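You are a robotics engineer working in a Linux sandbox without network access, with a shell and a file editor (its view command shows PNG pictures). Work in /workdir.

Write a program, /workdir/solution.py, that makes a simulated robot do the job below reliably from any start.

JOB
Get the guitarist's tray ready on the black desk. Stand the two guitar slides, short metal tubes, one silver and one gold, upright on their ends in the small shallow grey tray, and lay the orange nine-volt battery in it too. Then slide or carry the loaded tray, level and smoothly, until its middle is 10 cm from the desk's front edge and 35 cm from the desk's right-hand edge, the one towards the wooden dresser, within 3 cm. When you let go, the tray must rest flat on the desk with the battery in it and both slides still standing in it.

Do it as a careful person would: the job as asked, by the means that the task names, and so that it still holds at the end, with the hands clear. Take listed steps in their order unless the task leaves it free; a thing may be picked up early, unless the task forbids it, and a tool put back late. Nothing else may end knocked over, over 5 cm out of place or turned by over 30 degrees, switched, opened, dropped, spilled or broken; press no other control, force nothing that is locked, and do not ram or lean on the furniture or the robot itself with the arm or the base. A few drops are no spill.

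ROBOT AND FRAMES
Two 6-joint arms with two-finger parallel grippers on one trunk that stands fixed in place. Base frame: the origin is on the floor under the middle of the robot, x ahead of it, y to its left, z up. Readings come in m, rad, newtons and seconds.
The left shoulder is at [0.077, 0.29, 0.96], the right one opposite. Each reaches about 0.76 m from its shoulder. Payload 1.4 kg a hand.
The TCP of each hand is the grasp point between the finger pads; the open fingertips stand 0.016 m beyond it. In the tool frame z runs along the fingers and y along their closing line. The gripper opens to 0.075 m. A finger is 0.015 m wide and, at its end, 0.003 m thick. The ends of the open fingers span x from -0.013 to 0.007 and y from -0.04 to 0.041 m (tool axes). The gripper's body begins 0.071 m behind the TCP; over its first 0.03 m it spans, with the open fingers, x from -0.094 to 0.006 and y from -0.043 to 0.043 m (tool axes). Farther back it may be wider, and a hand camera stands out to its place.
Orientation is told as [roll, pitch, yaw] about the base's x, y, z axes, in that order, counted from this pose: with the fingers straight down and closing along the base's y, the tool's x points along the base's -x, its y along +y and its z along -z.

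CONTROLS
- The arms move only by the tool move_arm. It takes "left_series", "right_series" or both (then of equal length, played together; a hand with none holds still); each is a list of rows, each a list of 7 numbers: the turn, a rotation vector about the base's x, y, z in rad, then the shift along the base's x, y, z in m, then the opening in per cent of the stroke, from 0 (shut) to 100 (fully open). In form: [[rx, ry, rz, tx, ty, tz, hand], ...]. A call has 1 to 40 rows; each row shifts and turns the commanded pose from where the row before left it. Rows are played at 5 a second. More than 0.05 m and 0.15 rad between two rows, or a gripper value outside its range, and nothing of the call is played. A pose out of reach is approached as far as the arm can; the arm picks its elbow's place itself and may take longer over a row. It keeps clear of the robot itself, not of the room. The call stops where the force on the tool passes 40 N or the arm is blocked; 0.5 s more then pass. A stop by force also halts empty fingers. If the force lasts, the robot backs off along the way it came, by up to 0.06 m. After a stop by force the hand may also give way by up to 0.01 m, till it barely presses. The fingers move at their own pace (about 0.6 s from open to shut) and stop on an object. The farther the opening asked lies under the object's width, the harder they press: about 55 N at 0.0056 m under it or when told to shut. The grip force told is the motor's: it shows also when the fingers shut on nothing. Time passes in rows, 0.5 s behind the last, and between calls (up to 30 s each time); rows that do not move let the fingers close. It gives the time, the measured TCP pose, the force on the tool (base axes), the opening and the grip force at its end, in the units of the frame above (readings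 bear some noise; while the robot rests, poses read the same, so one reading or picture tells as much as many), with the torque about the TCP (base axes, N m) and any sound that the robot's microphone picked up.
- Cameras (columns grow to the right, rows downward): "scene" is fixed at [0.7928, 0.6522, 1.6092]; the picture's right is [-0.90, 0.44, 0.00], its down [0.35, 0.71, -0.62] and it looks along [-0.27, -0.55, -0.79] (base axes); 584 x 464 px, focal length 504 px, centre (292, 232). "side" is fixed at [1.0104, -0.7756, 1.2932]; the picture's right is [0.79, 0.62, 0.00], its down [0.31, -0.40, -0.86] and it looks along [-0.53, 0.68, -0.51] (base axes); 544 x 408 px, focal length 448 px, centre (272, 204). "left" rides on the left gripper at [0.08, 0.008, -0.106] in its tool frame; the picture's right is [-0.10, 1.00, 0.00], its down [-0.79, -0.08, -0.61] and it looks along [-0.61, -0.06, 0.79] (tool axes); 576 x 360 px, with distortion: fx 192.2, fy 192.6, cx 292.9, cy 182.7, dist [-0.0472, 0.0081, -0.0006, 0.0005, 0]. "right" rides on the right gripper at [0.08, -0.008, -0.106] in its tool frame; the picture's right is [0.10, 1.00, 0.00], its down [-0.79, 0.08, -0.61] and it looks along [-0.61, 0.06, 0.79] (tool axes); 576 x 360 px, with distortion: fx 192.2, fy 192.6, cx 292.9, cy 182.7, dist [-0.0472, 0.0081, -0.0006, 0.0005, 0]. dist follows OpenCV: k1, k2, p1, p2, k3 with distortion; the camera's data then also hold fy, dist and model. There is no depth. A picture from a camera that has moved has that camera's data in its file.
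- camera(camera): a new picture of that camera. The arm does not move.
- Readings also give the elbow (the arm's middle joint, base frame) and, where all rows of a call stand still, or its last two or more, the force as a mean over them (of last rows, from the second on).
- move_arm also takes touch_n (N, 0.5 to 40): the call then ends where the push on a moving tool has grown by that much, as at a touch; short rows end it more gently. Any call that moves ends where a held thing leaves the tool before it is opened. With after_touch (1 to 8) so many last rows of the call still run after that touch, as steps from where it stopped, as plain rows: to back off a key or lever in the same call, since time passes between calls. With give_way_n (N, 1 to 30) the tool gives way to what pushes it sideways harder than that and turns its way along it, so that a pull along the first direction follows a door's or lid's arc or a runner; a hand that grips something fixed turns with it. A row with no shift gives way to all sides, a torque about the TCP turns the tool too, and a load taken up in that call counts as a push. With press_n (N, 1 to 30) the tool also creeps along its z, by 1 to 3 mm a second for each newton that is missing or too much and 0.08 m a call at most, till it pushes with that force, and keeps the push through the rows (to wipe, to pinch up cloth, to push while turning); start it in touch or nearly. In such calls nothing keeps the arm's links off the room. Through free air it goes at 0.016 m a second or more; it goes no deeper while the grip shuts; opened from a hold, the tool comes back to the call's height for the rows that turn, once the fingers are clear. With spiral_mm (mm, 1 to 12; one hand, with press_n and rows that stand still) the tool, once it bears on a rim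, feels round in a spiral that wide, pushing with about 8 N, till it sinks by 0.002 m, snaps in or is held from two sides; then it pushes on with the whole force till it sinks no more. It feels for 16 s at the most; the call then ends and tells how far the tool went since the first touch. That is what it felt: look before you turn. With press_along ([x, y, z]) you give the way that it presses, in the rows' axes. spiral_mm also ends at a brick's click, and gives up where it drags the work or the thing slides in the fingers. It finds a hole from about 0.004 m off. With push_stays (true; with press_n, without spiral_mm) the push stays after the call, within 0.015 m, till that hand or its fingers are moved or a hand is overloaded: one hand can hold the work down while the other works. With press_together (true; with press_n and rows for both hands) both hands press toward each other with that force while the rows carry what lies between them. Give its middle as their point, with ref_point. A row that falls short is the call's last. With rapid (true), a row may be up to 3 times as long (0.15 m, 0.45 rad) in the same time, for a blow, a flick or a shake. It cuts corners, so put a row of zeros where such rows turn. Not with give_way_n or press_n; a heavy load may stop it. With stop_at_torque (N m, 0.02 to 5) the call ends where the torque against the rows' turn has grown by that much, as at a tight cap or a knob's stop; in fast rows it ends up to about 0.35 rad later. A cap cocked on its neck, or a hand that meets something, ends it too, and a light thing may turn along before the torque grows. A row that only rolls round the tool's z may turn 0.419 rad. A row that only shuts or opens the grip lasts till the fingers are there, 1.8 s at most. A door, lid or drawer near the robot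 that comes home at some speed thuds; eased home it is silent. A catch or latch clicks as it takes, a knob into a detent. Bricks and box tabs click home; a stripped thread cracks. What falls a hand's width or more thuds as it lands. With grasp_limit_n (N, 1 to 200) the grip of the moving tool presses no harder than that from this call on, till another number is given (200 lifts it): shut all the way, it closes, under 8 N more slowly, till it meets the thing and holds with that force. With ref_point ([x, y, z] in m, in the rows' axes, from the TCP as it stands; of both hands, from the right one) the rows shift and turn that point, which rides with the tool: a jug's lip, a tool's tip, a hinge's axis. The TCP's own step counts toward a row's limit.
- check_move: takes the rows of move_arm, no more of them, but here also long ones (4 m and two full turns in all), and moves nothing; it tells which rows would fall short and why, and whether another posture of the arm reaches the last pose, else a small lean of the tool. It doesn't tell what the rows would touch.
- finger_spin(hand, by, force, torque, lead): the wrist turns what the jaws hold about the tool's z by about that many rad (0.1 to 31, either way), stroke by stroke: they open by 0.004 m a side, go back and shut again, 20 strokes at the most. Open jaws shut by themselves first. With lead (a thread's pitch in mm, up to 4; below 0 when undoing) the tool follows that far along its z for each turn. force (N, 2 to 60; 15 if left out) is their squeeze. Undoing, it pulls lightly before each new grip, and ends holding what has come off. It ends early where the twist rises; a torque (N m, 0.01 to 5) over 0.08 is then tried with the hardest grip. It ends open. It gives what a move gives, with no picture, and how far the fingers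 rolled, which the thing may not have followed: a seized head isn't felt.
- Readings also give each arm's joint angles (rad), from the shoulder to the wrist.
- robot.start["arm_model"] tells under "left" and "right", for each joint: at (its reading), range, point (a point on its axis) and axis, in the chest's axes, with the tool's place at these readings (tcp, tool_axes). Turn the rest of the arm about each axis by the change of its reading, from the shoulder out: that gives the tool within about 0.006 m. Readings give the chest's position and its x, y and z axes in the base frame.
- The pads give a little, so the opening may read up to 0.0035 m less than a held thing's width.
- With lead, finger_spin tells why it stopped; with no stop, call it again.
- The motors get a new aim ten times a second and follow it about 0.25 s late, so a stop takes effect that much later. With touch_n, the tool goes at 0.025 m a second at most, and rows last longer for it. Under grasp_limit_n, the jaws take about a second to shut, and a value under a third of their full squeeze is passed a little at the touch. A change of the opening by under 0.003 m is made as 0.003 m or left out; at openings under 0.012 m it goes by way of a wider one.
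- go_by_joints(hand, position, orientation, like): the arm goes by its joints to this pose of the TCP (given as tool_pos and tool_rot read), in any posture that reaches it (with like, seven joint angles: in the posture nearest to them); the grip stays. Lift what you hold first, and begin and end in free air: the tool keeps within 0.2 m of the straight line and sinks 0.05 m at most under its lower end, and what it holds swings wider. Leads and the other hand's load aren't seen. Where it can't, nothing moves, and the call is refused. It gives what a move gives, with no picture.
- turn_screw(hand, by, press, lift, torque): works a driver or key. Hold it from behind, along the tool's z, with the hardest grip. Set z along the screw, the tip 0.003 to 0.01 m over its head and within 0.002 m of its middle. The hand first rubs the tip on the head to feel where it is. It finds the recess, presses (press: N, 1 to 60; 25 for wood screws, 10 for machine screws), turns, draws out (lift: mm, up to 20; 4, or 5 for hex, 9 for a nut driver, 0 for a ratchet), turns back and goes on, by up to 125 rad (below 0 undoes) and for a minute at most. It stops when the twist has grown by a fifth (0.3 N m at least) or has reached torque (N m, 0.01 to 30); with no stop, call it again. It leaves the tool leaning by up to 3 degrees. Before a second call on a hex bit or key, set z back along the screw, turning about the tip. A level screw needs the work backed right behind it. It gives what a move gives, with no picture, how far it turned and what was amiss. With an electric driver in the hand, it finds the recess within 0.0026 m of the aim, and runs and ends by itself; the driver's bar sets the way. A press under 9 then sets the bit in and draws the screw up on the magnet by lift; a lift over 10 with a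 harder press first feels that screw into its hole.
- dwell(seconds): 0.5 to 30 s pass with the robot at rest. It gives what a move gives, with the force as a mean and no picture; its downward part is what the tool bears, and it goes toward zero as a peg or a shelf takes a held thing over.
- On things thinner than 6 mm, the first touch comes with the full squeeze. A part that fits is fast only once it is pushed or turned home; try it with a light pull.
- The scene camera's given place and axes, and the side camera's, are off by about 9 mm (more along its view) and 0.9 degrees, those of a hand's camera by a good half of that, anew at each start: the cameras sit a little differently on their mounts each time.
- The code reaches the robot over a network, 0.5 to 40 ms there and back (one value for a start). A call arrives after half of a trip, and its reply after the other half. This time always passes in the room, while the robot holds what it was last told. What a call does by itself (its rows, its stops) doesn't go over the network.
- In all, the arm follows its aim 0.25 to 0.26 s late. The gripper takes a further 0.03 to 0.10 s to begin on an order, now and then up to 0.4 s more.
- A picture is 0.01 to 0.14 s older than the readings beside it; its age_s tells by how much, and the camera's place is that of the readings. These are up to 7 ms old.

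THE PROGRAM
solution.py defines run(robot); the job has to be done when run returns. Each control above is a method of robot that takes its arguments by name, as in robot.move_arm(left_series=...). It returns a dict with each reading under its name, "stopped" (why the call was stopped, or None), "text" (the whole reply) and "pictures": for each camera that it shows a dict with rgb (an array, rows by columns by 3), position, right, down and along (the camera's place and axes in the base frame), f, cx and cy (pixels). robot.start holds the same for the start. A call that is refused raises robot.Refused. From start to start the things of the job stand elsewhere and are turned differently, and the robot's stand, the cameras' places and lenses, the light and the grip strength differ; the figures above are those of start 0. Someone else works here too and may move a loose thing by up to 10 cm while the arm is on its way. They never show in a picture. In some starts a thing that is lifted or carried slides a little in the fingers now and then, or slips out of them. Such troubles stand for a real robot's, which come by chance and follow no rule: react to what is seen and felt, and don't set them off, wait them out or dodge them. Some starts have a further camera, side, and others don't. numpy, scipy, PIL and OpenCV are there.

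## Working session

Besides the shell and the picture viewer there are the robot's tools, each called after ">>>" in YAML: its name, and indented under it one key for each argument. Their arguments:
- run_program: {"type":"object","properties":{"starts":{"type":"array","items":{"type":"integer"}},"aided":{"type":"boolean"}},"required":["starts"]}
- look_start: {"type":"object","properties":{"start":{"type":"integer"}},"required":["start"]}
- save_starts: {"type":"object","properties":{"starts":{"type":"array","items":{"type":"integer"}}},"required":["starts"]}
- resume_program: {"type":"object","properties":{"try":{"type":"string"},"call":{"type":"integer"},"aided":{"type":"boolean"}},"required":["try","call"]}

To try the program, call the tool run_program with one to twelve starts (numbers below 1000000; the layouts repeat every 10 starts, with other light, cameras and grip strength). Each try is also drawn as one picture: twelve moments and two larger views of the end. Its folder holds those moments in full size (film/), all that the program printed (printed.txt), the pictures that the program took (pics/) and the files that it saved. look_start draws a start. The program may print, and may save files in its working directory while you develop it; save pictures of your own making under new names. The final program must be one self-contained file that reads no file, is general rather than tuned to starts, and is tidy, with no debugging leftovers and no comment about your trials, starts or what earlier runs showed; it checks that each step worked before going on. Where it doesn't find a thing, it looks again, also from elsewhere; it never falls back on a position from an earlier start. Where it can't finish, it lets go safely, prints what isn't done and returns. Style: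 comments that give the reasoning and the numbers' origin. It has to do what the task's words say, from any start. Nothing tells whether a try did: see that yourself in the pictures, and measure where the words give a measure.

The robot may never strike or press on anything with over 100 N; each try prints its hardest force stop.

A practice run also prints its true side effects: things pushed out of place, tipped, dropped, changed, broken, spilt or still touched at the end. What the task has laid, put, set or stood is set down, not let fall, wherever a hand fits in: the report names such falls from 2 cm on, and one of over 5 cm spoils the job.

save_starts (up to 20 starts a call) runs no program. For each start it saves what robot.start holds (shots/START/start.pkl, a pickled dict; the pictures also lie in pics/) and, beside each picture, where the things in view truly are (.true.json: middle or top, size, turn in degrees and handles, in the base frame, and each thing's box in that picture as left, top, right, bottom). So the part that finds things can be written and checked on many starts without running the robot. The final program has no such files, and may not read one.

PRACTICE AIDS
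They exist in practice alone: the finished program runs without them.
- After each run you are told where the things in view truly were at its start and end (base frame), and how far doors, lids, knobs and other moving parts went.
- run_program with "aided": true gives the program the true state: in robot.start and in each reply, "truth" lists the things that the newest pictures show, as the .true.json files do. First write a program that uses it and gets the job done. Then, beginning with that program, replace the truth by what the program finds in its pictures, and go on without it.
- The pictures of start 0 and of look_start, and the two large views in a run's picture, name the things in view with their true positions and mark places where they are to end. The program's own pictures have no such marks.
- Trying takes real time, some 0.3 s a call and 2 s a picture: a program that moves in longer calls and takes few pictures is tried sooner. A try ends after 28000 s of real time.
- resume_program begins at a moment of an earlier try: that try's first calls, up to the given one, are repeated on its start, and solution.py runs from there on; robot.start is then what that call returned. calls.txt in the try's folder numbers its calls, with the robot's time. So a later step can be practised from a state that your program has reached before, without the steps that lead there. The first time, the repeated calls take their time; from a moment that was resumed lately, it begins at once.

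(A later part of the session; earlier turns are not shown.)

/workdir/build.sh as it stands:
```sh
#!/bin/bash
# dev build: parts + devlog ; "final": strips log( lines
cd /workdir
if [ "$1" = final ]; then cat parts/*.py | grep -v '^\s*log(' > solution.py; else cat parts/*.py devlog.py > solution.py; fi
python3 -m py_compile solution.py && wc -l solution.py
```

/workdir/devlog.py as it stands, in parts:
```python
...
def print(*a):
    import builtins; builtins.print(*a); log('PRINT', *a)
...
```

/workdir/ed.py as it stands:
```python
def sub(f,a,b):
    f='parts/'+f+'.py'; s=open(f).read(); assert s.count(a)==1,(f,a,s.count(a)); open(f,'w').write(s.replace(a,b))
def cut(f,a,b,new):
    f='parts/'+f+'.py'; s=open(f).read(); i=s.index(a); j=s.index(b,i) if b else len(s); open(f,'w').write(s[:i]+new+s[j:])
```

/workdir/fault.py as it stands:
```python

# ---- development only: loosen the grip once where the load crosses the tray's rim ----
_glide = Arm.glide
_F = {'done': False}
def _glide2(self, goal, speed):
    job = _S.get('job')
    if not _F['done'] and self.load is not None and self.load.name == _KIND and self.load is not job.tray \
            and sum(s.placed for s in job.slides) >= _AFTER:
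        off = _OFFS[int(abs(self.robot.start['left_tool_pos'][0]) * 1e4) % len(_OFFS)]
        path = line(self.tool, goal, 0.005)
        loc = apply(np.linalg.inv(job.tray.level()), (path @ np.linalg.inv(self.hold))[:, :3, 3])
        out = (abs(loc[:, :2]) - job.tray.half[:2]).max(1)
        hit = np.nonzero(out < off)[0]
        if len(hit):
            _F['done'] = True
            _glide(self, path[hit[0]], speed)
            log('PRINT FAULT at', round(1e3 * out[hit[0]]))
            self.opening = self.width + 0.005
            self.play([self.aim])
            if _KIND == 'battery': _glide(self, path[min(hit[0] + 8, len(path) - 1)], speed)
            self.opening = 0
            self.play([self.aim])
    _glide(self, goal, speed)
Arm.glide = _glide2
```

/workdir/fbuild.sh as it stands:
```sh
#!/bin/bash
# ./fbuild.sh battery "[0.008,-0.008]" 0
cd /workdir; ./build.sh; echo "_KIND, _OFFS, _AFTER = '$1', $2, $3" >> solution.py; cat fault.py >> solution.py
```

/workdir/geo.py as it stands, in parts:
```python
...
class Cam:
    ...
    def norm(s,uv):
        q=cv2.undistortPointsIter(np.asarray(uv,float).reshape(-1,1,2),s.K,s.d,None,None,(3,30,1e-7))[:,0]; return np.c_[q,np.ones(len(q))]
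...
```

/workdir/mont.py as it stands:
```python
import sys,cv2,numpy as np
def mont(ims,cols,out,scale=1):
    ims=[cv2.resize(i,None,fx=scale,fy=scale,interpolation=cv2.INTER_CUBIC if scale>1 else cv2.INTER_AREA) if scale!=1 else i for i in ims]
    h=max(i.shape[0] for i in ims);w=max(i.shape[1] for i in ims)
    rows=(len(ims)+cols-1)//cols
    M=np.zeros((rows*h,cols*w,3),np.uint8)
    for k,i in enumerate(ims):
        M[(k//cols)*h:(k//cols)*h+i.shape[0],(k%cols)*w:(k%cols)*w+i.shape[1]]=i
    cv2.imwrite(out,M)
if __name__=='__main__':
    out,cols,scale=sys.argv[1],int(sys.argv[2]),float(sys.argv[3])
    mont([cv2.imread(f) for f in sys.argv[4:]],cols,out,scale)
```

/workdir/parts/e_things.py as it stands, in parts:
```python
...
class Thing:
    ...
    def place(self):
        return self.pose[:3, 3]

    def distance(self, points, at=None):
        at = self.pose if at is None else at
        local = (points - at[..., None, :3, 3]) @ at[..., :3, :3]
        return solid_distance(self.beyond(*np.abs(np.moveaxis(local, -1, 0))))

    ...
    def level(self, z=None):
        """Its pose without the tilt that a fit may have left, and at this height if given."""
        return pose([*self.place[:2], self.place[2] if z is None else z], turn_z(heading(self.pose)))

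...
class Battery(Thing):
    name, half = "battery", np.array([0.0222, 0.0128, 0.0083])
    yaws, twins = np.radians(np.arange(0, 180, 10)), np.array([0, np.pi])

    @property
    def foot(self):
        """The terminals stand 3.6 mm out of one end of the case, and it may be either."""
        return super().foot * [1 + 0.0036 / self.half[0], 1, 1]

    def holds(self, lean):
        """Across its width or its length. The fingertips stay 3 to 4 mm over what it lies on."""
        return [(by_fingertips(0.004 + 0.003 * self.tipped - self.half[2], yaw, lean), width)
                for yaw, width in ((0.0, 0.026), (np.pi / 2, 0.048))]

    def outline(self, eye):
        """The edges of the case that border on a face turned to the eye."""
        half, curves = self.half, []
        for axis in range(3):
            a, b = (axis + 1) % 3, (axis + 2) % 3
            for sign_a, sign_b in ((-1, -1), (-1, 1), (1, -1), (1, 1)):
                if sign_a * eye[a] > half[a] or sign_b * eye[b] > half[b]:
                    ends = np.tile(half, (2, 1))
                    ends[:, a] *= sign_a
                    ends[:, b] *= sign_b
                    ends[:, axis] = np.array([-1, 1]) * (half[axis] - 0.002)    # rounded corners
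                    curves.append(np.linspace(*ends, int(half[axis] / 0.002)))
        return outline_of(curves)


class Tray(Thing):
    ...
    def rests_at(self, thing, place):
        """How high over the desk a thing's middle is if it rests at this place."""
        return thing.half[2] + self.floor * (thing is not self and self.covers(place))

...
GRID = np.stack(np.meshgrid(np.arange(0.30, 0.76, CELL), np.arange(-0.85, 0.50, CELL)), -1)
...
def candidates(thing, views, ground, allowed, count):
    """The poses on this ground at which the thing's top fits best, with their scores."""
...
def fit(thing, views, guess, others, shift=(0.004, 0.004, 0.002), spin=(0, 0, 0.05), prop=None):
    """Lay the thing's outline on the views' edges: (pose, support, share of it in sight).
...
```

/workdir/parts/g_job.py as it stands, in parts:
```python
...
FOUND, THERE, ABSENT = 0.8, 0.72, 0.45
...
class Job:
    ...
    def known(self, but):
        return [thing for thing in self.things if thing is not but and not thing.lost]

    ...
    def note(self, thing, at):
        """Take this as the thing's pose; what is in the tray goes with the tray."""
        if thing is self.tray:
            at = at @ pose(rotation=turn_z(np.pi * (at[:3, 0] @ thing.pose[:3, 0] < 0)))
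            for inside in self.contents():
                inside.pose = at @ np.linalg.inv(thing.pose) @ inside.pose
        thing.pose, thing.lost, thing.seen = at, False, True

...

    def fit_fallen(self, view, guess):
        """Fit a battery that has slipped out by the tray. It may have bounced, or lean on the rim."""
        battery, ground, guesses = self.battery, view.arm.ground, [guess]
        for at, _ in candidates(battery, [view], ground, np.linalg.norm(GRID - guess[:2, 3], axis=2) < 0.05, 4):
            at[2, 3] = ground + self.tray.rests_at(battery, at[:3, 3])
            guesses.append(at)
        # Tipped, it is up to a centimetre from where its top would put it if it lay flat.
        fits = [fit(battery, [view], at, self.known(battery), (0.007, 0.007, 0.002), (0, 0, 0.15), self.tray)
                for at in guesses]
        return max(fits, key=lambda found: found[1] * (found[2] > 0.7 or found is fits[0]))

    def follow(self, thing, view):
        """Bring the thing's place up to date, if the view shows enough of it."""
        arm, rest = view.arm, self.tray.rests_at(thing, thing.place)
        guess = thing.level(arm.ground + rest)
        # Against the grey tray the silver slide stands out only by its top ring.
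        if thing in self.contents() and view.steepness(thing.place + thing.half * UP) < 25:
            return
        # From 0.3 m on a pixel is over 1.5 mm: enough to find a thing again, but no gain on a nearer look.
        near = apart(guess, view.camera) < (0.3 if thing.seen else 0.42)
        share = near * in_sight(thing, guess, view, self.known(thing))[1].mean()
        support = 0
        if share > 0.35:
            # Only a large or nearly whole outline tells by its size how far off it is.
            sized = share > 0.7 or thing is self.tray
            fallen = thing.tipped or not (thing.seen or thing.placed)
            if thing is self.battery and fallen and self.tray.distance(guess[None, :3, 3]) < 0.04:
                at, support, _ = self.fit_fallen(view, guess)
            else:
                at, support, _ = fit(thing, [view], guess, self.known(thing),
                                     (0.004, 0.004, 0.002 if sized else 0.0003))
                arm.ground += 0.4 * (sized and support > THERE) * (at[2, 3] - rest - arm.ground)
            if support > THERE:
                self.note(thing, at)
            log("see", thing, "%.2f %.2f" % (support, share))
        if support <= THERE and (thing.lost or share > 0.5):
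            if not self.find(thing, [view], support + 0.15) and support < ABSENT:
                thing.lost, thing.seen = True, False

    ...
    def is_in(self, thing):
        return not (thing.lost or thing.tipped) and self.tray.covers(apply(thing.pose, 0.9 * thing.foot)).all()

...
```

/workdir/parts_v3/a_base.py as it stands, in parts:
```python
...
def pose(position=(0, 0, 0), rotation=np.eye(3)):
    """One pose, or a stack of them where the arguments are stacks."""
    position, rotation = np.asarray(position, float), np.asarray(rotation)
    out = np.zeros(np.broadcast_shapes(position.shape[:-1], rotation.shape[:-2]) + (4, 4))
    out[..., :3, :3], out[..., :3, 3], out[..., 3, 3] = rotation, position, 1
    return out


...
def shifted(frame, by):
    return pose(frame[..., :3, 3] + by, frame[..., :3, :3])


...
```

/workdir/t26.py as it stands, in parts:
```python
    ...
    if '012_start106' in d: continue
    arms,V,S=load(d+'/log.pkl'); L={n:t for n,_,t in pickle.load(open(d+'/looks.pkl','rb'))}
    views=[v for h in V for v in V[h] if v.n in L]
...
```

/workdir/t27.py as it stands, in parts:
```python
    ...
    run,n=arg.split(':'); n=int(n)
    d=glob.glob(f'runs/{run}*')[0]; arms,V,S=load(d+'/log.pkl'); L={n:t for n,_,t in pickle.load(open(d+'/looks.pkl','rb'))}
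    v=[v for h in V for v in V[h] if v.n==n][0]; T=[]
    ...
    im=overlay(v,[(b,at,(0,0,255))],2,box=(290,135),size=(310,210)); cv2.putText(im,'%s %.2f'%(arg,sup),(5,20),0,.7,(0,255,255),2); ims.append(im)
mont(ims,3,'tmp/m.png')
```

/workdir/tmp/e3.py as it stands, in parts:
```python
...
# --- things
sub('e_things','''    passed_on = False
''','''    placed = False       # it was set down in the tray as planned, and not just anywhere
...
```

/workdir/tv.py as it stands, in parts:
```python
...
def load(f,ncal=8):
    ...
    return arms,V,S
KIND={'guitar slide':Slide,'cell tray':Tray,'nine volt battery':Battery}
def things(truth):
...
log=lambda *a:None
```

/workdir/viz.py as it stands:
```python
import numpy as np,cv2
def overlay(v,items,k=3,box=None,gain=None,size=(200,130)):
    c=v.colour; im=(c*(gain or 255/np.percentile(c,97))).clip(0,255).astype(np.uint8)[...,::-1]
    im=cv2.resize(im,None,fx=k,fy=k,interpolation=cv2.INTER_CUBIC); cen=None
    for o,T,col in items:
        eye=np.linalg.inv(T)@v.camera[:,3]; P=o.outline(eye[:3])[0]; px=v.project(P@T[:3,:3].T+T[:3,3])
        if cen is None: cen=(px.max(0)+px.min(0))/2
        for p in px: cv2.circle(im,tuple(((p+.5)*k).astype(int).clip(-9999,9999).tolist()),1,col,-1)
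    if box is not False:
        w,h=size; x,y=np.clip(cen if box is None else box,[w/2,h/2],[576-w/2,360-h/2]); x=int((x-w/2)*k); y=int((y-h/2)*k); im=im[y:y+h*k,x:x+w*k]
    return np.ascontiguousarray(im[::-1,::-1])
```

```bash
cd /workdir && python3 - <<'E'
from ed import *
sub('e_things','''    name, half = "battery", np.array([0.0222, 0.0128, 0.0083])
    yaws, twins = np.radians(np.arange(0, 180, 10)), np.array([0, np.pi])
''','''    name = "battery"
    yaws, twins = np.radians(np.arange(0, 180, 10)), np.array([0, np.pi])

    def __init__(self, on_side=False):
        self.half = np.array([0.0222, 0.0083, 0.0128] if on_side else [0.0222, 0.0128, 0.0083])

    @property
    def is_flat(self):
        return not self.tipped and self.half[2] < self.half[1]
''')
sub('e_things','((0.0, 0.026), (np.pi / 2, 0.048))]','((0.0, 2 * self.half[1] + 0.0004), (np.pi / 2, 0.048))]')
cut('g_job','    def fit_fallen(','    def follow(','''    def follow_fallen(self, view):
        """Find a battery that has slipped out by the tray: flat, on its side or leaning on the rim."""
        battery, ground, fits = self.battery, view.arm.ground, []
        near = np.linalg.norm(GRID - battery.place[:2], axis=2) < 0.05
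        for shape in (Battery(), Battery(on_side=True)):
            for guess in [battery.level(), *(at for at, _ in candidates(shape, [view], ground, near, 3))]:
                guess[2, 3] = ground + self.tray.rests_at(shape, guess[:3, 3])
                # Leaning, it is up to a centimetre from where its top would put it if it lay level.
                at, support, share = fit(shape, [view], guess, self.known(battery),
                                         (0.007, 0.007, 0.002), (0, 0, 0.15), self.tray)
                fits.append((support * min(share / 0.7, 1), at, shape))
        support, at, shape = max(fits, key=lambda found: found[0])
        if support > FOUND:
            battery.half = shape.half
            self.note(battery, at)
        return support

''')
cut('g_job','        support = 0\n        if share > 0.35:','        if support <= THERE and','''        # Only a large or nearly whole outline tells by its size how far off it is.
        support, sized = 0, share > 0.7 or thing is self.tray
        if share > 0.35 and thing is self.battery and self.may_lie_anyhow():
            support = self.follow_fallen(view)
        elif share > 0.35:
            at, support, _ = fit(thing, [view], guess, self.known(thing), (0.004, 0.004, 0.002 if sized else 0.0003))
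            if support > THERE:
                self.note(thing, at)
                arm.ground += 0.4 * sized * (at[2, 3] - rest - arm.ground)
        log("see", thing, "%.2f %.2f" % (support, share), "side" * bool(thing.half[1] < 0.01)) if share > 0.35 else 0
''')
sub('g_job','''    def follow_fallen(self, view):
''','''    def may_lie_anyhow(self):
        """Only a fall on the rim leaves the battery other than flat."""
        battery = self.battery
        by_rim = self.tray.distance(battery.place[None])[0] < 0.04
        return not battery.is_flat or by_rim and not (battery.seen or battery.placed)

    def follow_fallen(self, view):
''')
E
cat > t28.py <<'E'
# python3 t28.py RUN:n,n : follow_fallen replay
from tv import *
from viz import overlay
from mont import mont
ims=[]; K={'slide':Slide,'tray':Tray,'battery':Battery}
for arg in sys.argv[1:]:
  run,ns=arg.split(':')
  d=glob.glob(f'runs/{run}*')[0]; arms,V,S=load(d+'/log.pkl'); L={n:t for n,_,t in pickle.load(open(d+'/looks.pkl','rb'))}
  views={v.n:v for h in V for v in V[h]}
  for n in map(int,ns.split(',')):
    v=views[n]; T=[]
    for k,p,lost in L[n]: t=K[k](); t.pose=p; t.lost=lost; T.append(t)
    job=Job.__new__(Job); job.things=T; job.tray,job.battery=T[0],T[3]; job.busy=v.arm; v.arm.ground=T[0].place[2]-.007
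    tr=[t for t in v.truth if t['name']=='nine volt battery'][0]; tt=[t for t in v.truth if t['name']=='cell tray'][0]
    b=T[3]; b.pose=shifted(b.level(),[0.004,-0.012,0]); t0=time.time(); s=job.follow_fallen(v)
    print(run,n,'true tilt',tr['tilt'],'support %.2f'%s,'err',(1e3*(b.place-T[0].place+tt['centre']-tr['centre'])).round(),'side' if b.half[1]<.01 else 'flat','tilt %.0f'%np.degrees(np.arccos(min(1,b.pose[2,2]))),'in',job.is_in(b),'%.1fs'%(time.time()-t0))
    im=overlay(v,[(b,b.pose,(0,255,0))],2,box=(290,135),size=(310,210)); cv2.putText(im,str(n),(5,20),0,.7,(0,255,255),2); ims.append(im)
mont(ims[:6],3,'tmp/m.png')
E
python3 t28.py 015_start123:119,122,126,130,142,161 014_start123:126,143,147,177 014_start112:130,133,137 014_start113:126 014_start133:118,138,140 015_start140:142,148 015_start141:125 015_start146:148,164 015_start148:133
```

```text
015_start123 119 true tilt 90 support 1.35 err [-0.  2.  1.] side tilt 0 in True 0.6s
015_start123 122 true tilt 90 support 1.46 err [-0.  1. -0.] side tilt 0 in True 0.5s
015_start123 126 true tilt 90 support 1.43 err [-3.  4.  3.] side tilt 0 in True 0.6s
015_start123 130 true tilt 90 support 1.38 err [ 1.  0. -1.] side tilt 0 in True 0.5s
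015_start123 142 true tilt 90 support 1.43 err [-4.  6.  3.] side tilt 0 in True 0.6s
015_start123 161 true tilt 90 support 1.41 err [ 2.  0. -0.] side tilt 0 in True 0.6s
014_start123 126 true tilt 22 support 1.16 err [ 1.  0. -1.] flat tilt 22 in False 0.6s
014_start123 143 true tilt 22 support 1.10 err [-5.  4. -0.] flat tilt 23 in False 0.6s
014_start123 147 true tilt 22 support 1.11 err [-4. -0. -1.] flat tilt 22 in False 0.6s
014_start123 177 true tilt 22 support 1.06 err [-5.  3.  0.] flat tilt 21 in False 0.6s
014_start112 130 true tilt 15 support 1.33 err [ 1. -1. -0.] flat tilt 15 in False 0.6s
014_start112 133 true tilt 15 support 1.15 err [ 0. -0. -1.] flat tilt 16 in False 0.6s
014_start112 137 true tilt 15 support 1.18 err [ 2. -1. -0.] flat tilt 13 in False 0.6s
014_start113 126 true tilt 0 support 1.20 err [1. 3. 1.] flat tilt 0 in False 0.6s
014_start133 118 true tilt 0 support 1.41 err [ 0. -0. -0.] flat tilt 0 in True 0.6s
014_start133 138 true tilt 0 support 1.33 err [ 5.  3. -3.] flat tilt 0 in True 0.6s
014_start133 140 true tilt 0 support 1.19 err [ 3.  1. -1.] flat tilt 0 in True 0.6s
015_start140 142 true tilt 22 support 1.10 err [ 4. -2.  1.] flat tilt 19 in False 0.6s
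015_start140 148 true tilt 22 support 1.00 err [ 1. -1. -0.] flat tilt 21 in False 0.6s
015_start141 125 true tilt 0 support 1.10 err [3. 2. 1.] flat tilt 0 in False 0.6s
015_start146 148 true tilt 0 support 1.37 err [-3.  1.  1.] flat tilt 0 in True 0.6s
015_start146 164 true tilt 0 support 1.12 err [-1.  0. -1.] flat tilt 0 in True 0.6s
015_start148 133 true tilt 0 support 1.21 err [1. 0. 0.] flat tilt 0 in False 0.6s
```

View /workdir/tmp/m.png

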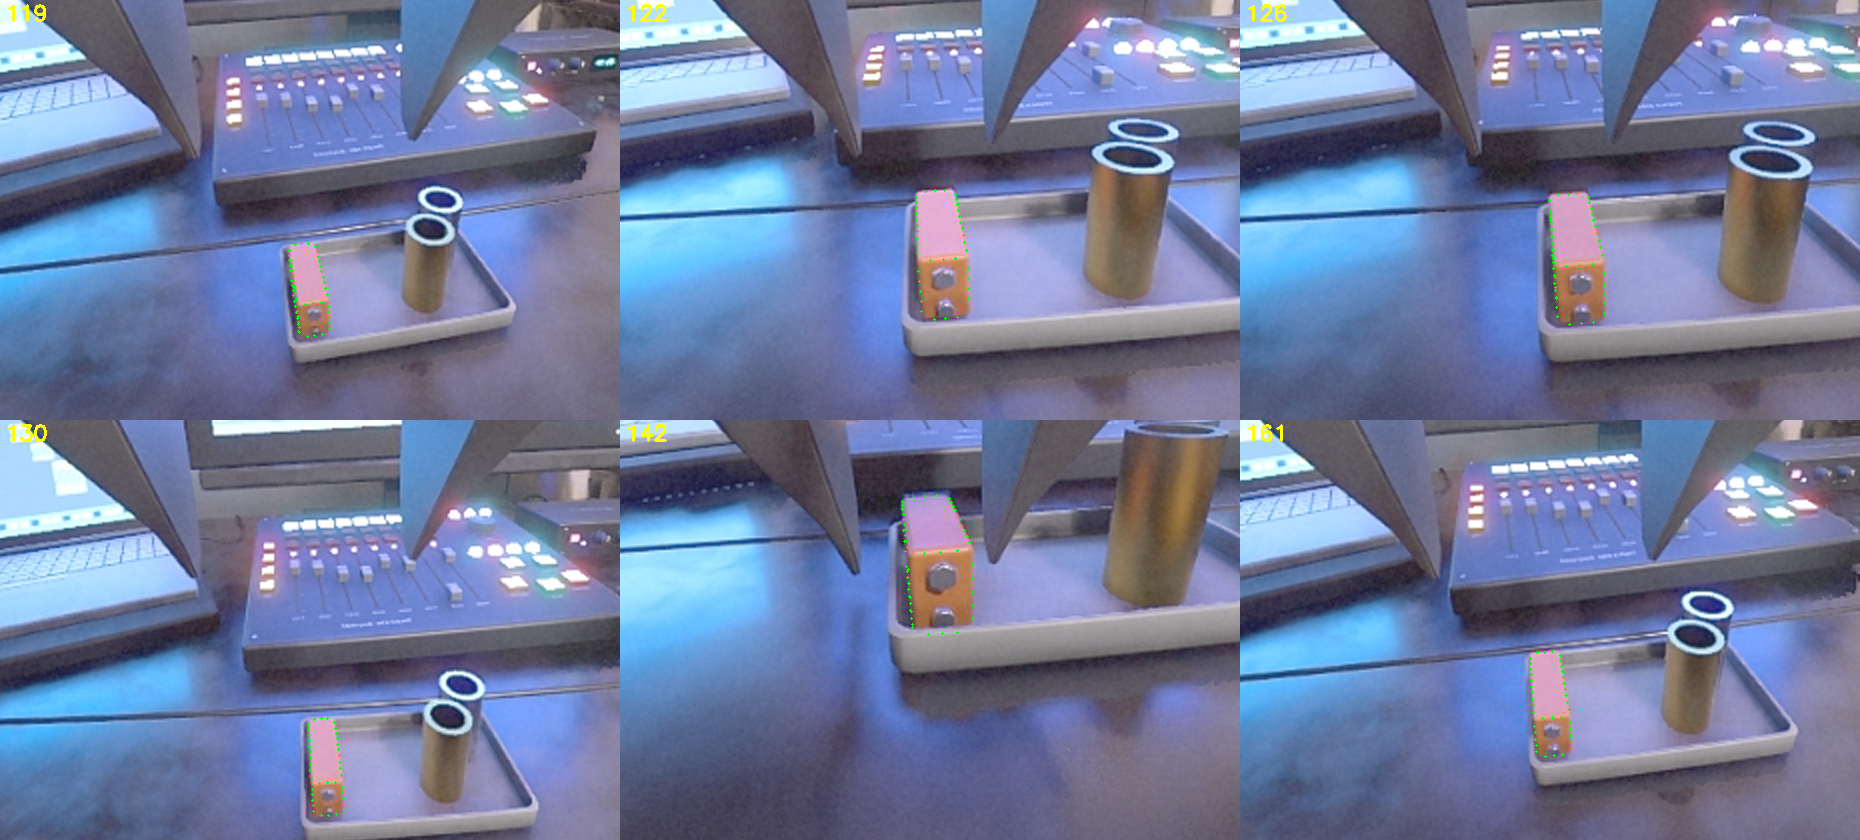

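```bash
cd /workdir && grep -h "^_KIND" runs/014_start112/solution.py; grep -h FAULT runs/014_start112/dev.txt; ./fbuild.sh battery "[-0.006,-0.007]" 0
```

```text
_KIND, _OFFS, _AFTER = 'battery', [0.012, 0.005, -0.006, -0.012], 0
[122 193s] PRINT FAULT at -12
1379 solution.py
```

>>> run_program:
  starts: [123,112,153,143]
  aided: true

```text
start 123: the program ran to its end; ended at 227 s after 150 calls; force stops 0; side effects: none; picture: runs/016_start123/film.png
truly, at the start (base frame, m): guitar slide middle [0.555, 0.094, 0.785], turned -159.0 degrees; cell tray middle [0.555, -0.005, 0.767], turned -90.0 degrees; guitar slide middle [0.56, 0.214, 0.785], turned -104.0 degrees; nine volt battery middle [0.541, 0.277, 0.768], turned -146.0 degrees; desk top top [0.545, -0.015, 0.76], turned -90.0 degrees; acoustic guitar low e tuning peg middle [0.31, -0.494, 1.045], turned to 0.0 degrees (shut -720.0, open 720.0); acoustic guitar a string tuning peg middle [0.319, -0.498, 1.084], turned to 0.0 degrees (shut -720.0, open 720.0)
truly, at the end (base frame, m): guitar slide middle [0.563, -0.261, 0.789], turned -172.0 degrees; cell tray middle [0.549, -0.225, 0.767], turned -91.0 degrees; guitar slide middle [0.536, -0.246, 0.789], turned -117.0 degrees; nine volt battery middle [0.541, -0.186, 0.772], turned -177.0 degrees; desk top top [0.545, -0.015, 0.76], turned -90.0 degrees; acoustic guitar low e tuning peg middle [0.31, -0.494, 1.045], turned to 0.0 degrees (shut -720.0, open 720.0); acoustic guitar a string tuning peg middle [0.319, -0.498, 1.084], turned to 0.0 degrees (shut -720.0, open 720.0); acoustic guitar d string tuning peg middle [0.329, -0.503, 1.124], turned to 0.0 degrees (shut -720.0, open 720.0); acoustic guitar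 high e tuning peg middle [0.266, -0.599, 1.044], turned to -0.0 degrees (shut -720.0, open 720.0); acoustic guitar b string tuning peg middle [0.275, -0.603, 1.084], turned to -0.0 degrees (shut -720.0, open 720.0); fader controller play button middle [0.711, -0.189, 0.798], slid to -0.0 (shut 0.0, open 0.002); fader controller record button middle [0.722, -0.221, 0.799], slid to -0.0 (shut 0.0, open 0.002)
truly, parts that move: acoustic guitar low e tuning peg turns from -720 (shut) to 720 (open) degrees: 0 at the start, 0 to 0 on the way, 0 at the end; acoustic guitar a string tuning peg turns from -720 (shut) to 720 (open) degrees: 0 at the start, 0 to 0 on the way, 0 at the end; acoustic guitar d string tuning peg turns from -720 (shut) to 720 (open) degrees: 0 at the start, 0 to 0 on the way, 0 at the end; acoustic guitar high e tuning peg turns from -720 (shut) to 720 (open) degrees: -0 at the start, -0 to -0 on the way, -0 at the end; acoustic guitar b string tuning peg turns from -720 (shut) to 720 (open) degrees: -0 at the start, -0 to -0 on the way, -0 at the end; fader controller play button slides from 0 (shut) to 2 (open) mm: -0 at the start, -0 to -0 on the way, -0 at the end; fader controller record button slides from 0 (shut) to 2 (open) mm: -0 at the start, -0 to -0 on the way, -0 at the end; fader controller rewind button slides from 0 (shut) to 2 (open) mm: -0 at the start, -0 to -0 on the way, -0 at the end
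the battery has slipped from the fingers
Done: the loaded tray stands 0.9 cm from its place.
cpu 28.4

start 112: the program ran to its end; ended at 271 s after 179 calls; force stops 0; side effects: none; picture: runs/016_start112/film.png
truly, at the start (base frame, m): guitar slide middle [0.507, 0.05, 0.785], turned 29.0 degrees; cell tray middle [0.513, -0.18, 0.767], turned -90.0 degrees; guitar slide middle [0.498, 0.122, 0.785], turned 100.0 degrees; nine volt battery middle [0.473, 0.306, 0.768], turned 99.0 degrees; desk top top [0.495, -0.065, 0.76], turned -90.0 degrees; click fader middle [0.655, -0.141, 0.802], slid to -0.0 (shut 0.0, open 0.1); fader controller play button middle [0.661, -0.239, 0.798], slid to -0.0 (shut 0.0, open 0.002); fader controller rewind button middle [0.668, -0.206, 0.799], slid to -0.0 (shut 0.0, open 0.002); fader controller record button middle [0.672, -0.271, 0.799], slid to -0.0 (shut 0.0, open 0.002); acoustic guitar low e tuning peg middle [0.26, -0.544, 1.045], turned to 0.0 degrees (shut -720.0, open 720.0); acoustic guitar a string tuning peg middle [0.269, -0.549, 1.084], turned to 0.0 degrees (shut -720.0, open 720.0); fader controller stop button middle [0.707, -0.225, 0.803], slid to -0.0 (shut 0.0, open 0.002); fader controller marker button middle [0.708, -0.262, 0.803], slid to -0.0 (shut 0.0, open 0.002); bass fader middle [0.698, -0.066, 0.807], slid to 0.045 (shut 0.0, open 0.1); echo fader middle [0.714, -0.114, 0.808], slid to 0.06 (shut 0.0, open 0.1); acoustic guitar d string tuning peg middle [0.279, -0.553, 1.124], turned to 0.0 degrees (shut -720.0, open 720.0)
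truly, at the end (base frame, m): guitar slide middle [0.521, -0.32, 0.789], turned 40.0 degrees; cell tray middle [0.507, -0.281, 0.767], turned -89.0 degrees; guitar slide middle [0.498, -0.305, 0.789], turned 35.0 degrees; nine volt battery middle [0.504, -0.264, 0.772], turned 133.0 degrees; desk top top [0.495, -0.065, 0.76], turned -90.0 degrees; acoustic guitar low e tuning peg middle [0.26, -0.544, 1.045], turned to 0.0 degrees (shut -720.0, open 720.0); acoustic guitar a string tuning peg middle [0.269, -0.549, 1.084], turned to 0.0 degrees (shut -720.0, open 720.0); acoustic guitar d string tuning peg middle [0.279, -0.553, 1.124], turned to 0.0 degrees (shut -720.0, open 720.0); acoustic guitar high e tuning peg middle [0.216, -0.649, 1.044], turned to -0.0 degrees (shut -720.0, open 720.0); acoustic guitar b string tuning peg middle [0.225, -0.653, 1.084], turned to -0.0 degrees (shut -720.0, open 720.0); acoustic guitar g string tuning peg middle [0.235, -0.658, 1.123], turned to -0.0 degrees (shut -720.0, open 720.0); fader controller play button middle [0.661, -0.239, 0.798], slid to -0.0 (shut 0.0, open 0.002); fader controller record button middle [0.672, -0.271, 0.799], slid to -0.0 (shut 0.0, open 0.002); fader controller rewind button middle [0.668, -0.206, 0.799], slid to -0.0 (shut 0.0, open 0.002); click fader middle [0.655, -0.141, 0.802], slid to -0.0 (shut 0.0, open 0.1); fader controller marker button middle [0.708, -0.262, 0.803], slid to -0.0 (shut 0.0, open 0.002)
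truly, parts that move: click fader slides from 0 (shut) to 100 (open) mm: -0 at the start, -0 to -0 on the way, -0 at the end; fader controller play button slides from 0 (shut) to 2 (open) mm: -0 at the start, -0 to -0 on the way, -0 at the end; fader controller rewind button slides from 0 (shut) to 2 (open) mm: -0 at the start, -0 to -0 on the way, -0 at the end; fader controller record button slides from 0 (shut) to 2 (open) mm: -0 at the start, -0 to -0 on the way, -0 at the end; acoustic guitar low e tuning peg turns from -720 (shut) to 720 (open) degrees: 0 at the start, 0 to 0 on the way, 0 at the end; acoustic guitar a string tuning peg turns from -720 (shut) to 720 (open) degrees: 0 at the start, 0 to 0 on the way, 0 at the end; fader controller stop button slides from 0 (shut) to 2 (open) mm: -0 at the start, -0 to -0 on the way, -0 at the end; fader controller marker button slides from 0 (shut) to 2 (open) mm: -0 at the start, -0 to -0 on the way, -0 at the end
the battery has slipped from the fingers
the battery has slid in the fingers
Done: the loaded tray stands 0.1 cm from its place.
cpu 34.7

start 153: the program ran to its end; ended at 353 s after 252 calls; force stops 0; side effects: none; picture: runs/016_start153/film.png
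truly, at the start (base frame, m): guitar slide middle [0.555, 0.094, 0.785], turned -159.0 degrees; cell tray middle [0.555, -0.005, 0.767], turned -90.0 degrees; guitar slide middle [0.56, 0.214, 0.785], turned -104.0 degrees; nine volt battery middle [0.541, 0.277, 0.768], turned -146.0 degrees; desk top top [0.545, -0.015, 0.76], turned -90.0 degrees; click fader middle [0.705, -0.091, 0.802], slid to -0.0 (shut 0.0, open 0.1); fader controller play button middle [0.711, -0.189, 0.798], slid to -0.0 (shut 0.0, open 0.002); fader controller rewind button middle [0.718, -0.156, 0.799], slid to -0.0 (shut 0.0, open 0.002)
truly, at the end (base frame, m): guitar slide middle [0.566, -0.267, 0.789], turned -172.0 degrees; cell tray middle [0.552, -0.23, 0.767], turned -92.0 degrees; guitar slide middle [0.537, -0.248, 0.789], turned -122.0 degrees; nine volt battery middle [0.552, -0.205, 0.772], turned 149.0 degrees; desk top top [0.545, -0.015, 0.76], turned -90.0 degrees; fader controller play button middle [0.711, -0.189, 0.798], slid to -0.0 (shut 0.0, open 0.002); fader controller record button middle [0.722, -0.221, 0.799], slid to -0.0 (shut 0.0, open 0.002)
truly, parts that move: click fader slides from 0 (shut) to 100 (open) mm: -0 at the start, -0 to -0 on the way, -0 at the end; fader controller play button slides from 0 (shut) to 2 (open) mm: -0 at the start, -0 to -0 on the way, -0 at the end; fader controller rewind button slides from 0 (shut) to 2 (open) mm: -0 at the start, -0 to -0 on the way, -0 at the end; fader controller record button slides from 0 (shut) to 2 (open) mm: -0 at the start, -0 to -0 on the way, -0 at the end; fader controller new button slides from 0 (shut) to 2 (open) mm: -0 at the start, -0 to -0 on the way, -0 at the end; desk pull-out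 board slides from 0 (shut) to 260 (open) mm: 0 at the start, 0 to 0 on the way, 0 at the end; fader controller loop button slides from 0 (shut) to 2 (open) mm: -0 at the start, -0 to -0 on the way, -0 at the end; keys fader slides from 0 (shut) to 100 (open) mm: 50 at the start, 50 to 50 on the way, 50 at the end
the battery has slipped from the fingers
the battery has slid in the fingers
the left hand is held up by something
the left hand is held up by something
Done: the loaded tray stands 0.7 cm from its place.
cpu 38.6

start 143: the program ran to its end; ended at 287 s after 187 calls; force stops 0; side effects: none; picture: runs/016_start143/film.png
truly, at the start (base frame, m): guitar slide middle [0.555, 0.094, 0.785], turned -159.0 degrees; cell tray middle [0.555, -0.005, 0.767], turned -90.0 degrees; guitar slide middle [0.56, 0.214, 0.785], turned -104.0 degrees; nine volt battery middle [0.541, 0.277, 0.768], turned -146.0 degrees; desk top top [0.545, -0.015, 0.76], turned -90.0 degrees; acoustic guitar low e tuning peg middle [0.31, -0.494, 1.045], turned to 0.0 degrees (shut -720.0, open 720.0); acoustic guitar a string tuning peg middle [0.319, -0.499, 1.084], turned to 0.0 degrees (shut -720.0, open 720.0); acoustic guitar d string tuning peg middle [0.329, -0.503, 1.124], turned to 0.0 degrees (shut -720.0, open 720.0); click fader middle [0.705, -0.091, 0.802], slid to -0.0 (shut 0.0, open 0.1); fader controller play button middle [0.711, -0.189, 0.798], slid to -0.0 (shut 0.0, open 0.002); fader controller rewind button middle [0.718, -0.156, 0.799], slid to -0.0 (shut 0.0, open 0.002)
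truly, at the end (base frame, m): guitar slide middle [0.566, -0.269, 0.789], turned -168.0 degrees; cell tray middle [0.551, -0.233, 0.767], turned -88.0 degrees; guitar slide middle [0.54, -0.25, 0.789], turned -131.0 degrees; nine volt battery middle [0.54, -0.192, 0.772], turned -169.0 degrees; desk top top [0.545, -0.015, 0.76], turned -90.0 degrees; acoustic guitar low e tuning peg middle [0.31, -0.494, 1.045], turned to 0.0 degrees (shut -720.0, open 720.0); acoustic guitar a string tuning peg middle [0.319, -0.499, 1.084], turned to 0.0 degrees (shut -720.0, open 720.0); acoustic guitar d string tuning peg middle [0.329, -0.503, 1.124], turned to 0.0 degrees (shut -720.0, open 720.0); acoustic guitar high e tuning peg middle [0.266, -0.599, 1.044], turned to -0.0 degrees (shut -720.0, open 720.0); acoustic guitar b string tuning peg middle [0.275, -0.603, 1.084], turned to -0.0 degrees (shut -720.0, open 720.0); acoustic guitar g string tuning peg middle [0.285, -0.608, 1.123], turned to -0.0 degrees (shut -720.0, open 720.0); fader controller play button middle [0.711, -0.189, 0.798], slid to -0.0 (shut 0.0, open 0.002); fader controller record button middle [0.722, -0.221, 0.799], slid to -0.0 (shut 0.0, open 0.002)
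truly, parts that move: acoustic guitar low e tuning peg turns from -720 (shut) to 720 (open) degrees: 0 at the start, 0 to 0 on the way, 0 at the end; acoustic guitar a string tuning peg turns from -720 (shut) to 720 (open) degrees: 0 at the start, 0 to 0 on the way, 0 at the end; acoustic guitar d string tuning peg turns from -720 (shut) to 720 (open) degrees: 0 at the start, 0 to 0 on the way, 0 at the end; click fader slides from 0 (shut) to 100 (open) mm: -0 at the start, -0 to -0 on the way, -0 at the end; fader controller play button slides from 0 (shut) to 2 (open) mm: -0 at the start, -0 to -0 on the way, -0 at the end; fader controller rewind button slides from 0 (shut) to 2 (open) mm: -0 at the start, -0 to -0 on the way, -0 at the end; acoustic guitar high e tuning peg turns from -720 (shut) to 720 (open) degrees: -0 at the start, -0 to -0 on the way, -0 at the end; acoustic guitar b string tuning peg turns from -720 (shut) to 720 (open) degrees: -0 at the start, -0 to -0 on the way, -0 at the end
the battery has slid in the fingers
the battery has moved
the battery has slipped from the fingers
Done: the loaded tray stands 0.9 cm from its place.
cpu 32.8
```

```bash
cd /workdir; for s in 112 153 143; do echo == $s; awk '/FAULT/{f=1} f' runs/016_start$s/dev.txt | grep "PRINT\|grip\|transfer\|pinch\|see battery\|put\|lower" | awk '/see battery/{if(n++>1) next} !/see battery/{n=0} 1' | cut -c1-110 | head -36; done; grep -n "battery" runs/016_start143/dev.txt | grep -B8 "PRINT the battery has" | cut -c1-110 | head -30
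```

```text
== 112
[112 180s] PRINT FAULT at -8
[116 186s] PRINT the battery has slipped from the fingers
[120 191s] see battery(501 -139 776|131) err(-1 -1 -3) tilt 14 1.27 1.00 
[123 200s] see battery(503 -138 774|130) err(1 0 -5) tilt 14 1.19 0.96 
[123 200s] transfer battery direct 1.8 pick 1.8 put 7.4 right
[126 208s] see battery(503 -138 777|129) err(1 -0 -2) tilt 14 1.27 0.93 
[130 213s] see battery(504 -139 777|131) err(2 -1 -2) tilt 14 1.13 0.91 
[133 217s] grip battery(504 -140 778|131) err(-1 -3 -2) tilt 14 width 48.5
[133 217s] put 5.6 [21.  3.]
[135 218s] see battery(510 -136 788|131) err(5 1 -6) tilt 14
[135 218s] PRINT the battery has slid in the fingers
[135 218s] put 6.8 [21. -3.]
[138 221s] see battery(511 -135 800|131) err(4 1 -6) tilt 14
[141 224s] see battery(518 -161 795|132) err(5 2 -8) tilt 14
[148 230s] lower [0.  0.5 0.2]
[150 232s] lowered [-0.6 -0.2  1.6]
[155 238s] see battery(512 -167 772|132) err(2 -4 -0) tilt 0 1.19 0.83 
[155 238s] pinch [('left', 1, -1000.3), ('left', 0.7, -1003.3), ('left', 0.4, -1006.3), ('right', 1, 7.7), ('r
[161 248s] see battery(512 -166 770|132) err(2 -3 -2) tilt 0 1.12 1.00 
[164 250s] see battery(512 -165 769|132) err(2 -2 -3) tilt 0 1.19 1.00 
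[169 255s] grip tray(515 -179 765|90) err(2 0 -2) tilt 0 width 2.6
[176 266s] see battery(505 -266 769|132) err(1 -2 -3) tilt 0 1.01 0.87 
[178 268s] see battery(505 -268 768|132) err(1 -4 -4) tilt 0 1.11 1.00 
[179 271s] PRINT Done: the loaded tray stands 0.1 cm from its place.
[179 271s] PRINT cpu 34.7
== 153
[115 172s] PRINT FAULT at -6
[119 177s] PRINT the battery has slipped from the fingers
[123 182s] see battery(549 38 772|150) err(3 -4 -7) tilt 17 1.25 0.93 
[123 182s] transfer battery direct 2.3 pick 2.6 put 5.2 left
[129 192s] see battery(547 39 773|149) err(1 -3 -6) tilt 17 1.19 0.85 
[131 193s] see battery(547 39 775|149) err(1 -3 -4) tilt 17 1.20 0.85 
[138 202s] grip battery(548 41 775|150) err(-0 1 -6) tilt 16 width 25.2
[138 202s] put 7.5 [30. -0.]
[140 203s] see battery(548 40 795|149) err(1 -1 4) tilt 17
[140 203s] PRINT the battery has slid in the fingers
[140 203s] put 6.8 [24. -0.]
[142 205s] see battery(555 16 791|150) err(-1 -3 4) tilt 17
[146 208s] see battery(555 18 789|150) err(-2 -1 6) tilt 17
[150 214s] PRINT the left hand is held up by something
[151 214s] see battery(569 7 805|150) err(-4 -2 5) tilt 15
[154 217s] see battery(568 39 798|156) err(-2 0 6) tilt 16
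[162 227s] PRINT the left hand is held up by something
[163 227s] see battery(589 100 799|168) err(1 -0 3) tilt 15
[166 232s] lower [-3.6  1.2 -7.1]
[168 234s] see battery(591 99 785|168) err(0 0 4) tilt 15
[170 237s] see battery(588 119 785|156) err(2 0 3) tilt 16
[173 241s] lower [-3.4  1.1 -6.4]
[178 247s] see battery(590 116 764|156) err(1 -2 -4) tilt 0 1.28 1.00 
[181 255s] transfer battery direct 5.2 pick 6.0 put 5.2 left
[185 267s] see battery(591 115 763|156) err(2 -3 -5) tilt 0 1.29 1.00 
[187 269s] see battery(594 114 763|156) err(5 -4 -5) tilt 0 1.31 1.00 
[190 272s] grip battery(593 115 763|156) err(4 -3 -6) tilt 0 width 25.6
[190 272s] put 7.2 [24. -0.]
[192 274s] see battery(593 114 790|156) err(4 -4 -4) tilt 0
[194 276s] see battery(574 80 794|154) err(2 -4 -3) tilt 1
[203 284s] lower [ 0.2 -0.   1.4]
[205 286s] lowered [-1.2  0.   1.3]
[210 293s] see battery(556 16 768|149) err(1 -3 -4) tilt 0 1.31 1.00 
[210 293s] pinch [('left', 1, -1000.3), ('left', 0.7, 1.6), ('left', 0.4, 0.2), ('right', 1, 6.1), ('right', 0
[217 308s] see battery(561 15 768|149) err(6 -4 -4) tilt 0 1.34 0.89 
[220 310s] see battery(561 15 767|149) err(6 -4 -5) tilt 0 1.35 0.94 
== 143
[143 219s] PRINT FAULT at -7
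[147 224s] PRINT the battery has slipped from the fingers
[151 229s] see battery(548 34 765|9) err(2 -2 -7) tilt 0 1.24 0.90 
[151 229s] pinch [('left', 1, -1000.3), ('left', 0.7, -10.7), ('left', 0.4, -9.7), ('right', 1, 6.1), ('right'
[162 246s] grip tray(566 -5 760|92) err(12 -3 -7) tilt 0 width 2.0
[168 260s] see battery(537 -188 763|10) err(2 1 -9) tilt 0 1.18 0.81 
[170 263s] see battery(536 -188 764|10) err(1 1 -8) tilt 0 1.14 0.89 
[170 263s] pinch [('left', 1, -1000.3), ('left', 0.7, -1003.3), ('left', 0.4, -1006.3), ('right', 1, 5.7), ('r
[178 274s] grip tray(551 -229 757|92) err(6 1 -10) tilt 0 width 2.4
[184 281s] see battery(547 -190 760|9) err(7 2 -12) tilt 0 1.13 0.81 
[186 284s] see battery(541 -192 763|11) err(1 0 -9) tilt 0 1.12 1.00 
[187 287s] PRINT Done: the loaded tray stands 0.9 cm from its place.
[187 287s] PRINT cpu 32.8
60:[75 116s] see battery(544 278 763|33) err(3 1 -5) tilt 0 1.15 1.00 
79:[95 142s] transfer battery direct 4.5 pick 7.4 put 4.5 left
80:[98 151s] see battery(546 280 761|31) err(5 3 -7) tilt 0 1.27 1.00 
82:[100 152s] see battery(547 280 760|32) err(6 3 -8) tilt 0 1.24 1.00 
84:[102 154s] see battery(550 281 761|34) err(9 4 -7) tilt 0 1.34 1.00 
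86:[105 157s] see battery(550 281 761|34) err(9 4 -7) tilt 0 1.33 1.00 
88:[106 158s] grip battery(550 281 761|34) err(11 3 -8) tilt 1 width 25.2
91:[108 160s] see battery(546 280 790|34) err(6 2 -4) tilt 1
92:[108 160s] PRINT the battery has slid in the fingers
94:[109 160s] see battery(544 280 790|34) err(4 2 -4) tilt 1
97:[117 171s] see battery(544 278 762|33) err(2 1 -6) tilt 0 1.28 1.00 
101:[120 179s] transfer battery direct 4.5 pick 7.4 put 4.5 left
102:[124 191s] see battery(544 278 762|33) err(10 -57 -6) tilt 0 0.37 1.00 
103:[124 191s] find battery(535 337 763|36) err(1 2 -5) tilt 0 True 1.26 1
104:[124 191s] PRINT the battery has moved
--
106:[128 196s] transfer battery direct 4.5 pick 7.4 put 4.5 left
107:[131 202s] see battery(537 339 762|37) err(3 4 -6) tilt 0 1.27 1.00 
109:[133 203s] see battery(537 338 762|37) err(3 3 -6) tilt 0 1.25 1.00 
111:[135 205s] see battery(539 340 762|37) err(5 5 -6) tilt 0 1.21 1.00 
113:[137 206s] see battery(539 339 763|38) err(5 4 -5) tilt 0 1.24 1.00 
115:[138 207s] grip battery(539 339 763|38) err(5 5 -6) tilt 1 width 25.2
118:[140 209s] see battery(540 337 787|37) err(6 3 -5) tilt 1
120:[142 217s] see battery(550 76 784|-8) err(4 -3 -6) tilt 0
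123:[147 224s] PRINT the battery has slipped from the fingers
```

```bash
cd /workdir && python3 tr.py 016_start153 141 175 | cut -c1-150; python3 ev.py 016_start153 | tr ';' '\n' | grep moved
```

```text
141 l 5 tool [555.  17. 799.] y-30 l28 cmd-read [ 1. -0. -3.] reach 35 F [-7.  3.  0.] ('ttery', [556.0, 19.0, 787.0], 17)
143 l 2 tool [554.  17. 792.] y-30 l28 cmd-read [-1.  0. -6.] reach 37 F [-2.  1.  2.] ('ttery', [555.0, 20.0, 781.0], 17)
144 l 2 tool [553.  17. 792.] y-30 l28 cmd-read [ 1. -0. -2.] reach 36 F [-10.   6.  -0.] ('ttery', [555.0, 20.0, 780.0], 17)
145 l 2 tool [556.  17. 795.] y-30 l28 cmd-read [ 2. -2.  7.] reach 35 F [ 6. -4. -1.] ('ttery', [557.0, 19.0, 783.0], 17)
147 l 6 tool [559.  14. 789.] y-30 l29 cmd-read [ -5.   3. -18.] reach 36 F [-4.  3.  3.] ('ttery', [562.0, 16.0, 779.0], 16)
148 l 4 tool [561.  13. 789.] y-30 l29 cmd-read [-10.   6. -25.] reach 36 F [-5.  3.  5.] ('ttery', [563.0, 15.0, 779.0], 15)
149 l 4 tool [561.  13. 788.] y-30 l29 cmd-read [-14.   8. -31.] reach 35 F [-10.   6.   6.] ('ttery', [563.0, 15.0, 779.0], 15)
150 l 5 tool [571.   7. 811.] y-30 l29 cmd-read [ 1. -0. -2.] reach 20 F [ 3. -1.  1.] ('ttery', [573.0, 9.0, 800.0], 15)
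152 l 6 tool [567.  37. 802.] y-24 l28 cmd-read [ 6.  2. 13.] reach 35 F [ 6. -3. -1.] ('ttery', [567.0, 37.0, 790.0], 16)
153 l 2 tool [570.  39. 804.] y-24 l29 cmd-read [ 8.  1. 16.] reach 34 F [ 2. -1. -2.] ('ttery', [570.0, 39.0, 792.0], 16)
155 l 6 tool [570.  68. 801.] y-19 l29 cmd-read [4. 4. 9.] reach 48 F [ 7. -3. -1.] ('ttery', [570.0, 68.0, 789.0], 16)
157 l 7 tool [569. 108. 791.] y-12 l28 cmd-read [ 5.  1. 11.] reach 61 F [ 5. -2. -2.] ('ttery', [568.0, 107.0, 780.0], 17)
159 l 5 tool [572. 106. 785.] y-12 l29 cmd-read [ -6.   4. -16.] reach 63 F [-2.  0.  4.] ('ttery', [573.0, 106.0, 775.0], 15)
160 l 4 tool [574. 106. 784.] y-12 l30 cmd-read [-11.   6. -22.] reach 64 F [-2. -1.  5.] ('ttery', [575.0, 106.0, 775.0], 15)
161 l 4 tool [574. 106. 784.] y-12 l29 cmd-read [-17.   7. -27.] reach 63 F [-8.  2.  6.] ('ttery', [575.0, 106.0, 775.0], 15)
162 l 5 tool [588. 101. 807.] y-12 l30 cmd-read [ 1.  1. -4.] reach 45 F [-8.  3.  0.] ('ttery', [588.0, 100.0, 796.0], 15)
164 l 9 tool [592.  99. 785.] y-12 l29 cmd-read [ -1.   2. -11.] reach 42 F [-5.  2.  3.] ('ttery', [592.0, 99.0, 775.0], 15)
165 l 4 tool [591.  98. 784.] y-12 l29 cmd-read [ -7.   5. -20.] reach 42 F [-7.  3.  5.] ('ttery', [592.0, 99.0, 775.0], 15)
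166 l 4 tool [592.  99. 784.] y-12 l29 cmd-read [-10.   6. -25.] reach 42 F [-5.  1.  6.] ('ttery', [592.0, 99.0, 775.0], 15)
167 l 3 tool [591.  99. 793.] y-12 l28 cmd-read [ 6.  0. 15.] reach 40 F [ 5. -2. -3.] ('ttery', [591.0, 99.0, 781.0], 15)
169 l 11 tool [587. 120. 794.] y-24 l28 cmd-read [ 5.  2. 12.] reach 49 F [ 9. -5. -3.] ('ttery', [586.0, 119.0, 782.0], 16)
171 l 6 tool [591. 119. 784.] y-24 l29 cmd-read [ -5.   5. -15.] reach 50 F [ 1. -1.  5.] ('ttery', [591.0, 118.0, 774.0], 14)
172 l 4 tool [591. 119. 784.] y-24 l29 cmd-read [ -8.   6. -21.] reach 50 F [-0. -1.  6.] ('ttery', [591.0, 118.0, 774.0], 14)
173 l 3 tool [591. 119. 783.] y-24 l29 cmd-read [-10.   7. -25.] reach 51 F [-5.  1.  7.] ('ttery', [591.0, 118.0, 774.0], 14)
174 l 1 tool [585. 121. 774.] y-24 l28 cmd-read [ -5.   6. -15.] reach 53 F [-3.  1.  4.] ('ttery', [589.0, 118.0, 768.0], 0)
175 l 7 tool [587. 121. 816.] y-24 l28 cmd-read [ 3.  2. 12.] reach 46 F [ 7. -2. -3.] ('ttery', [589.0, 118.0, 768.0], 0)
016_start153 252 118 moved battery [  2. -10.  -3.] tilt 17
```

```bash
cd /workdir && sed -i 's/>= _AFTER:/>= (_AFTER if _AFTER < 2 else int(abs(self.robot.start["right_tool_pos"][0]) * 1e4) % 2):/' fault.py && cp -r parts parts_v4 && ./fbuild.sh slide "[0.010,0.004,-0.002,-0.008]" 2
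```

```text
1379 solution.py
```

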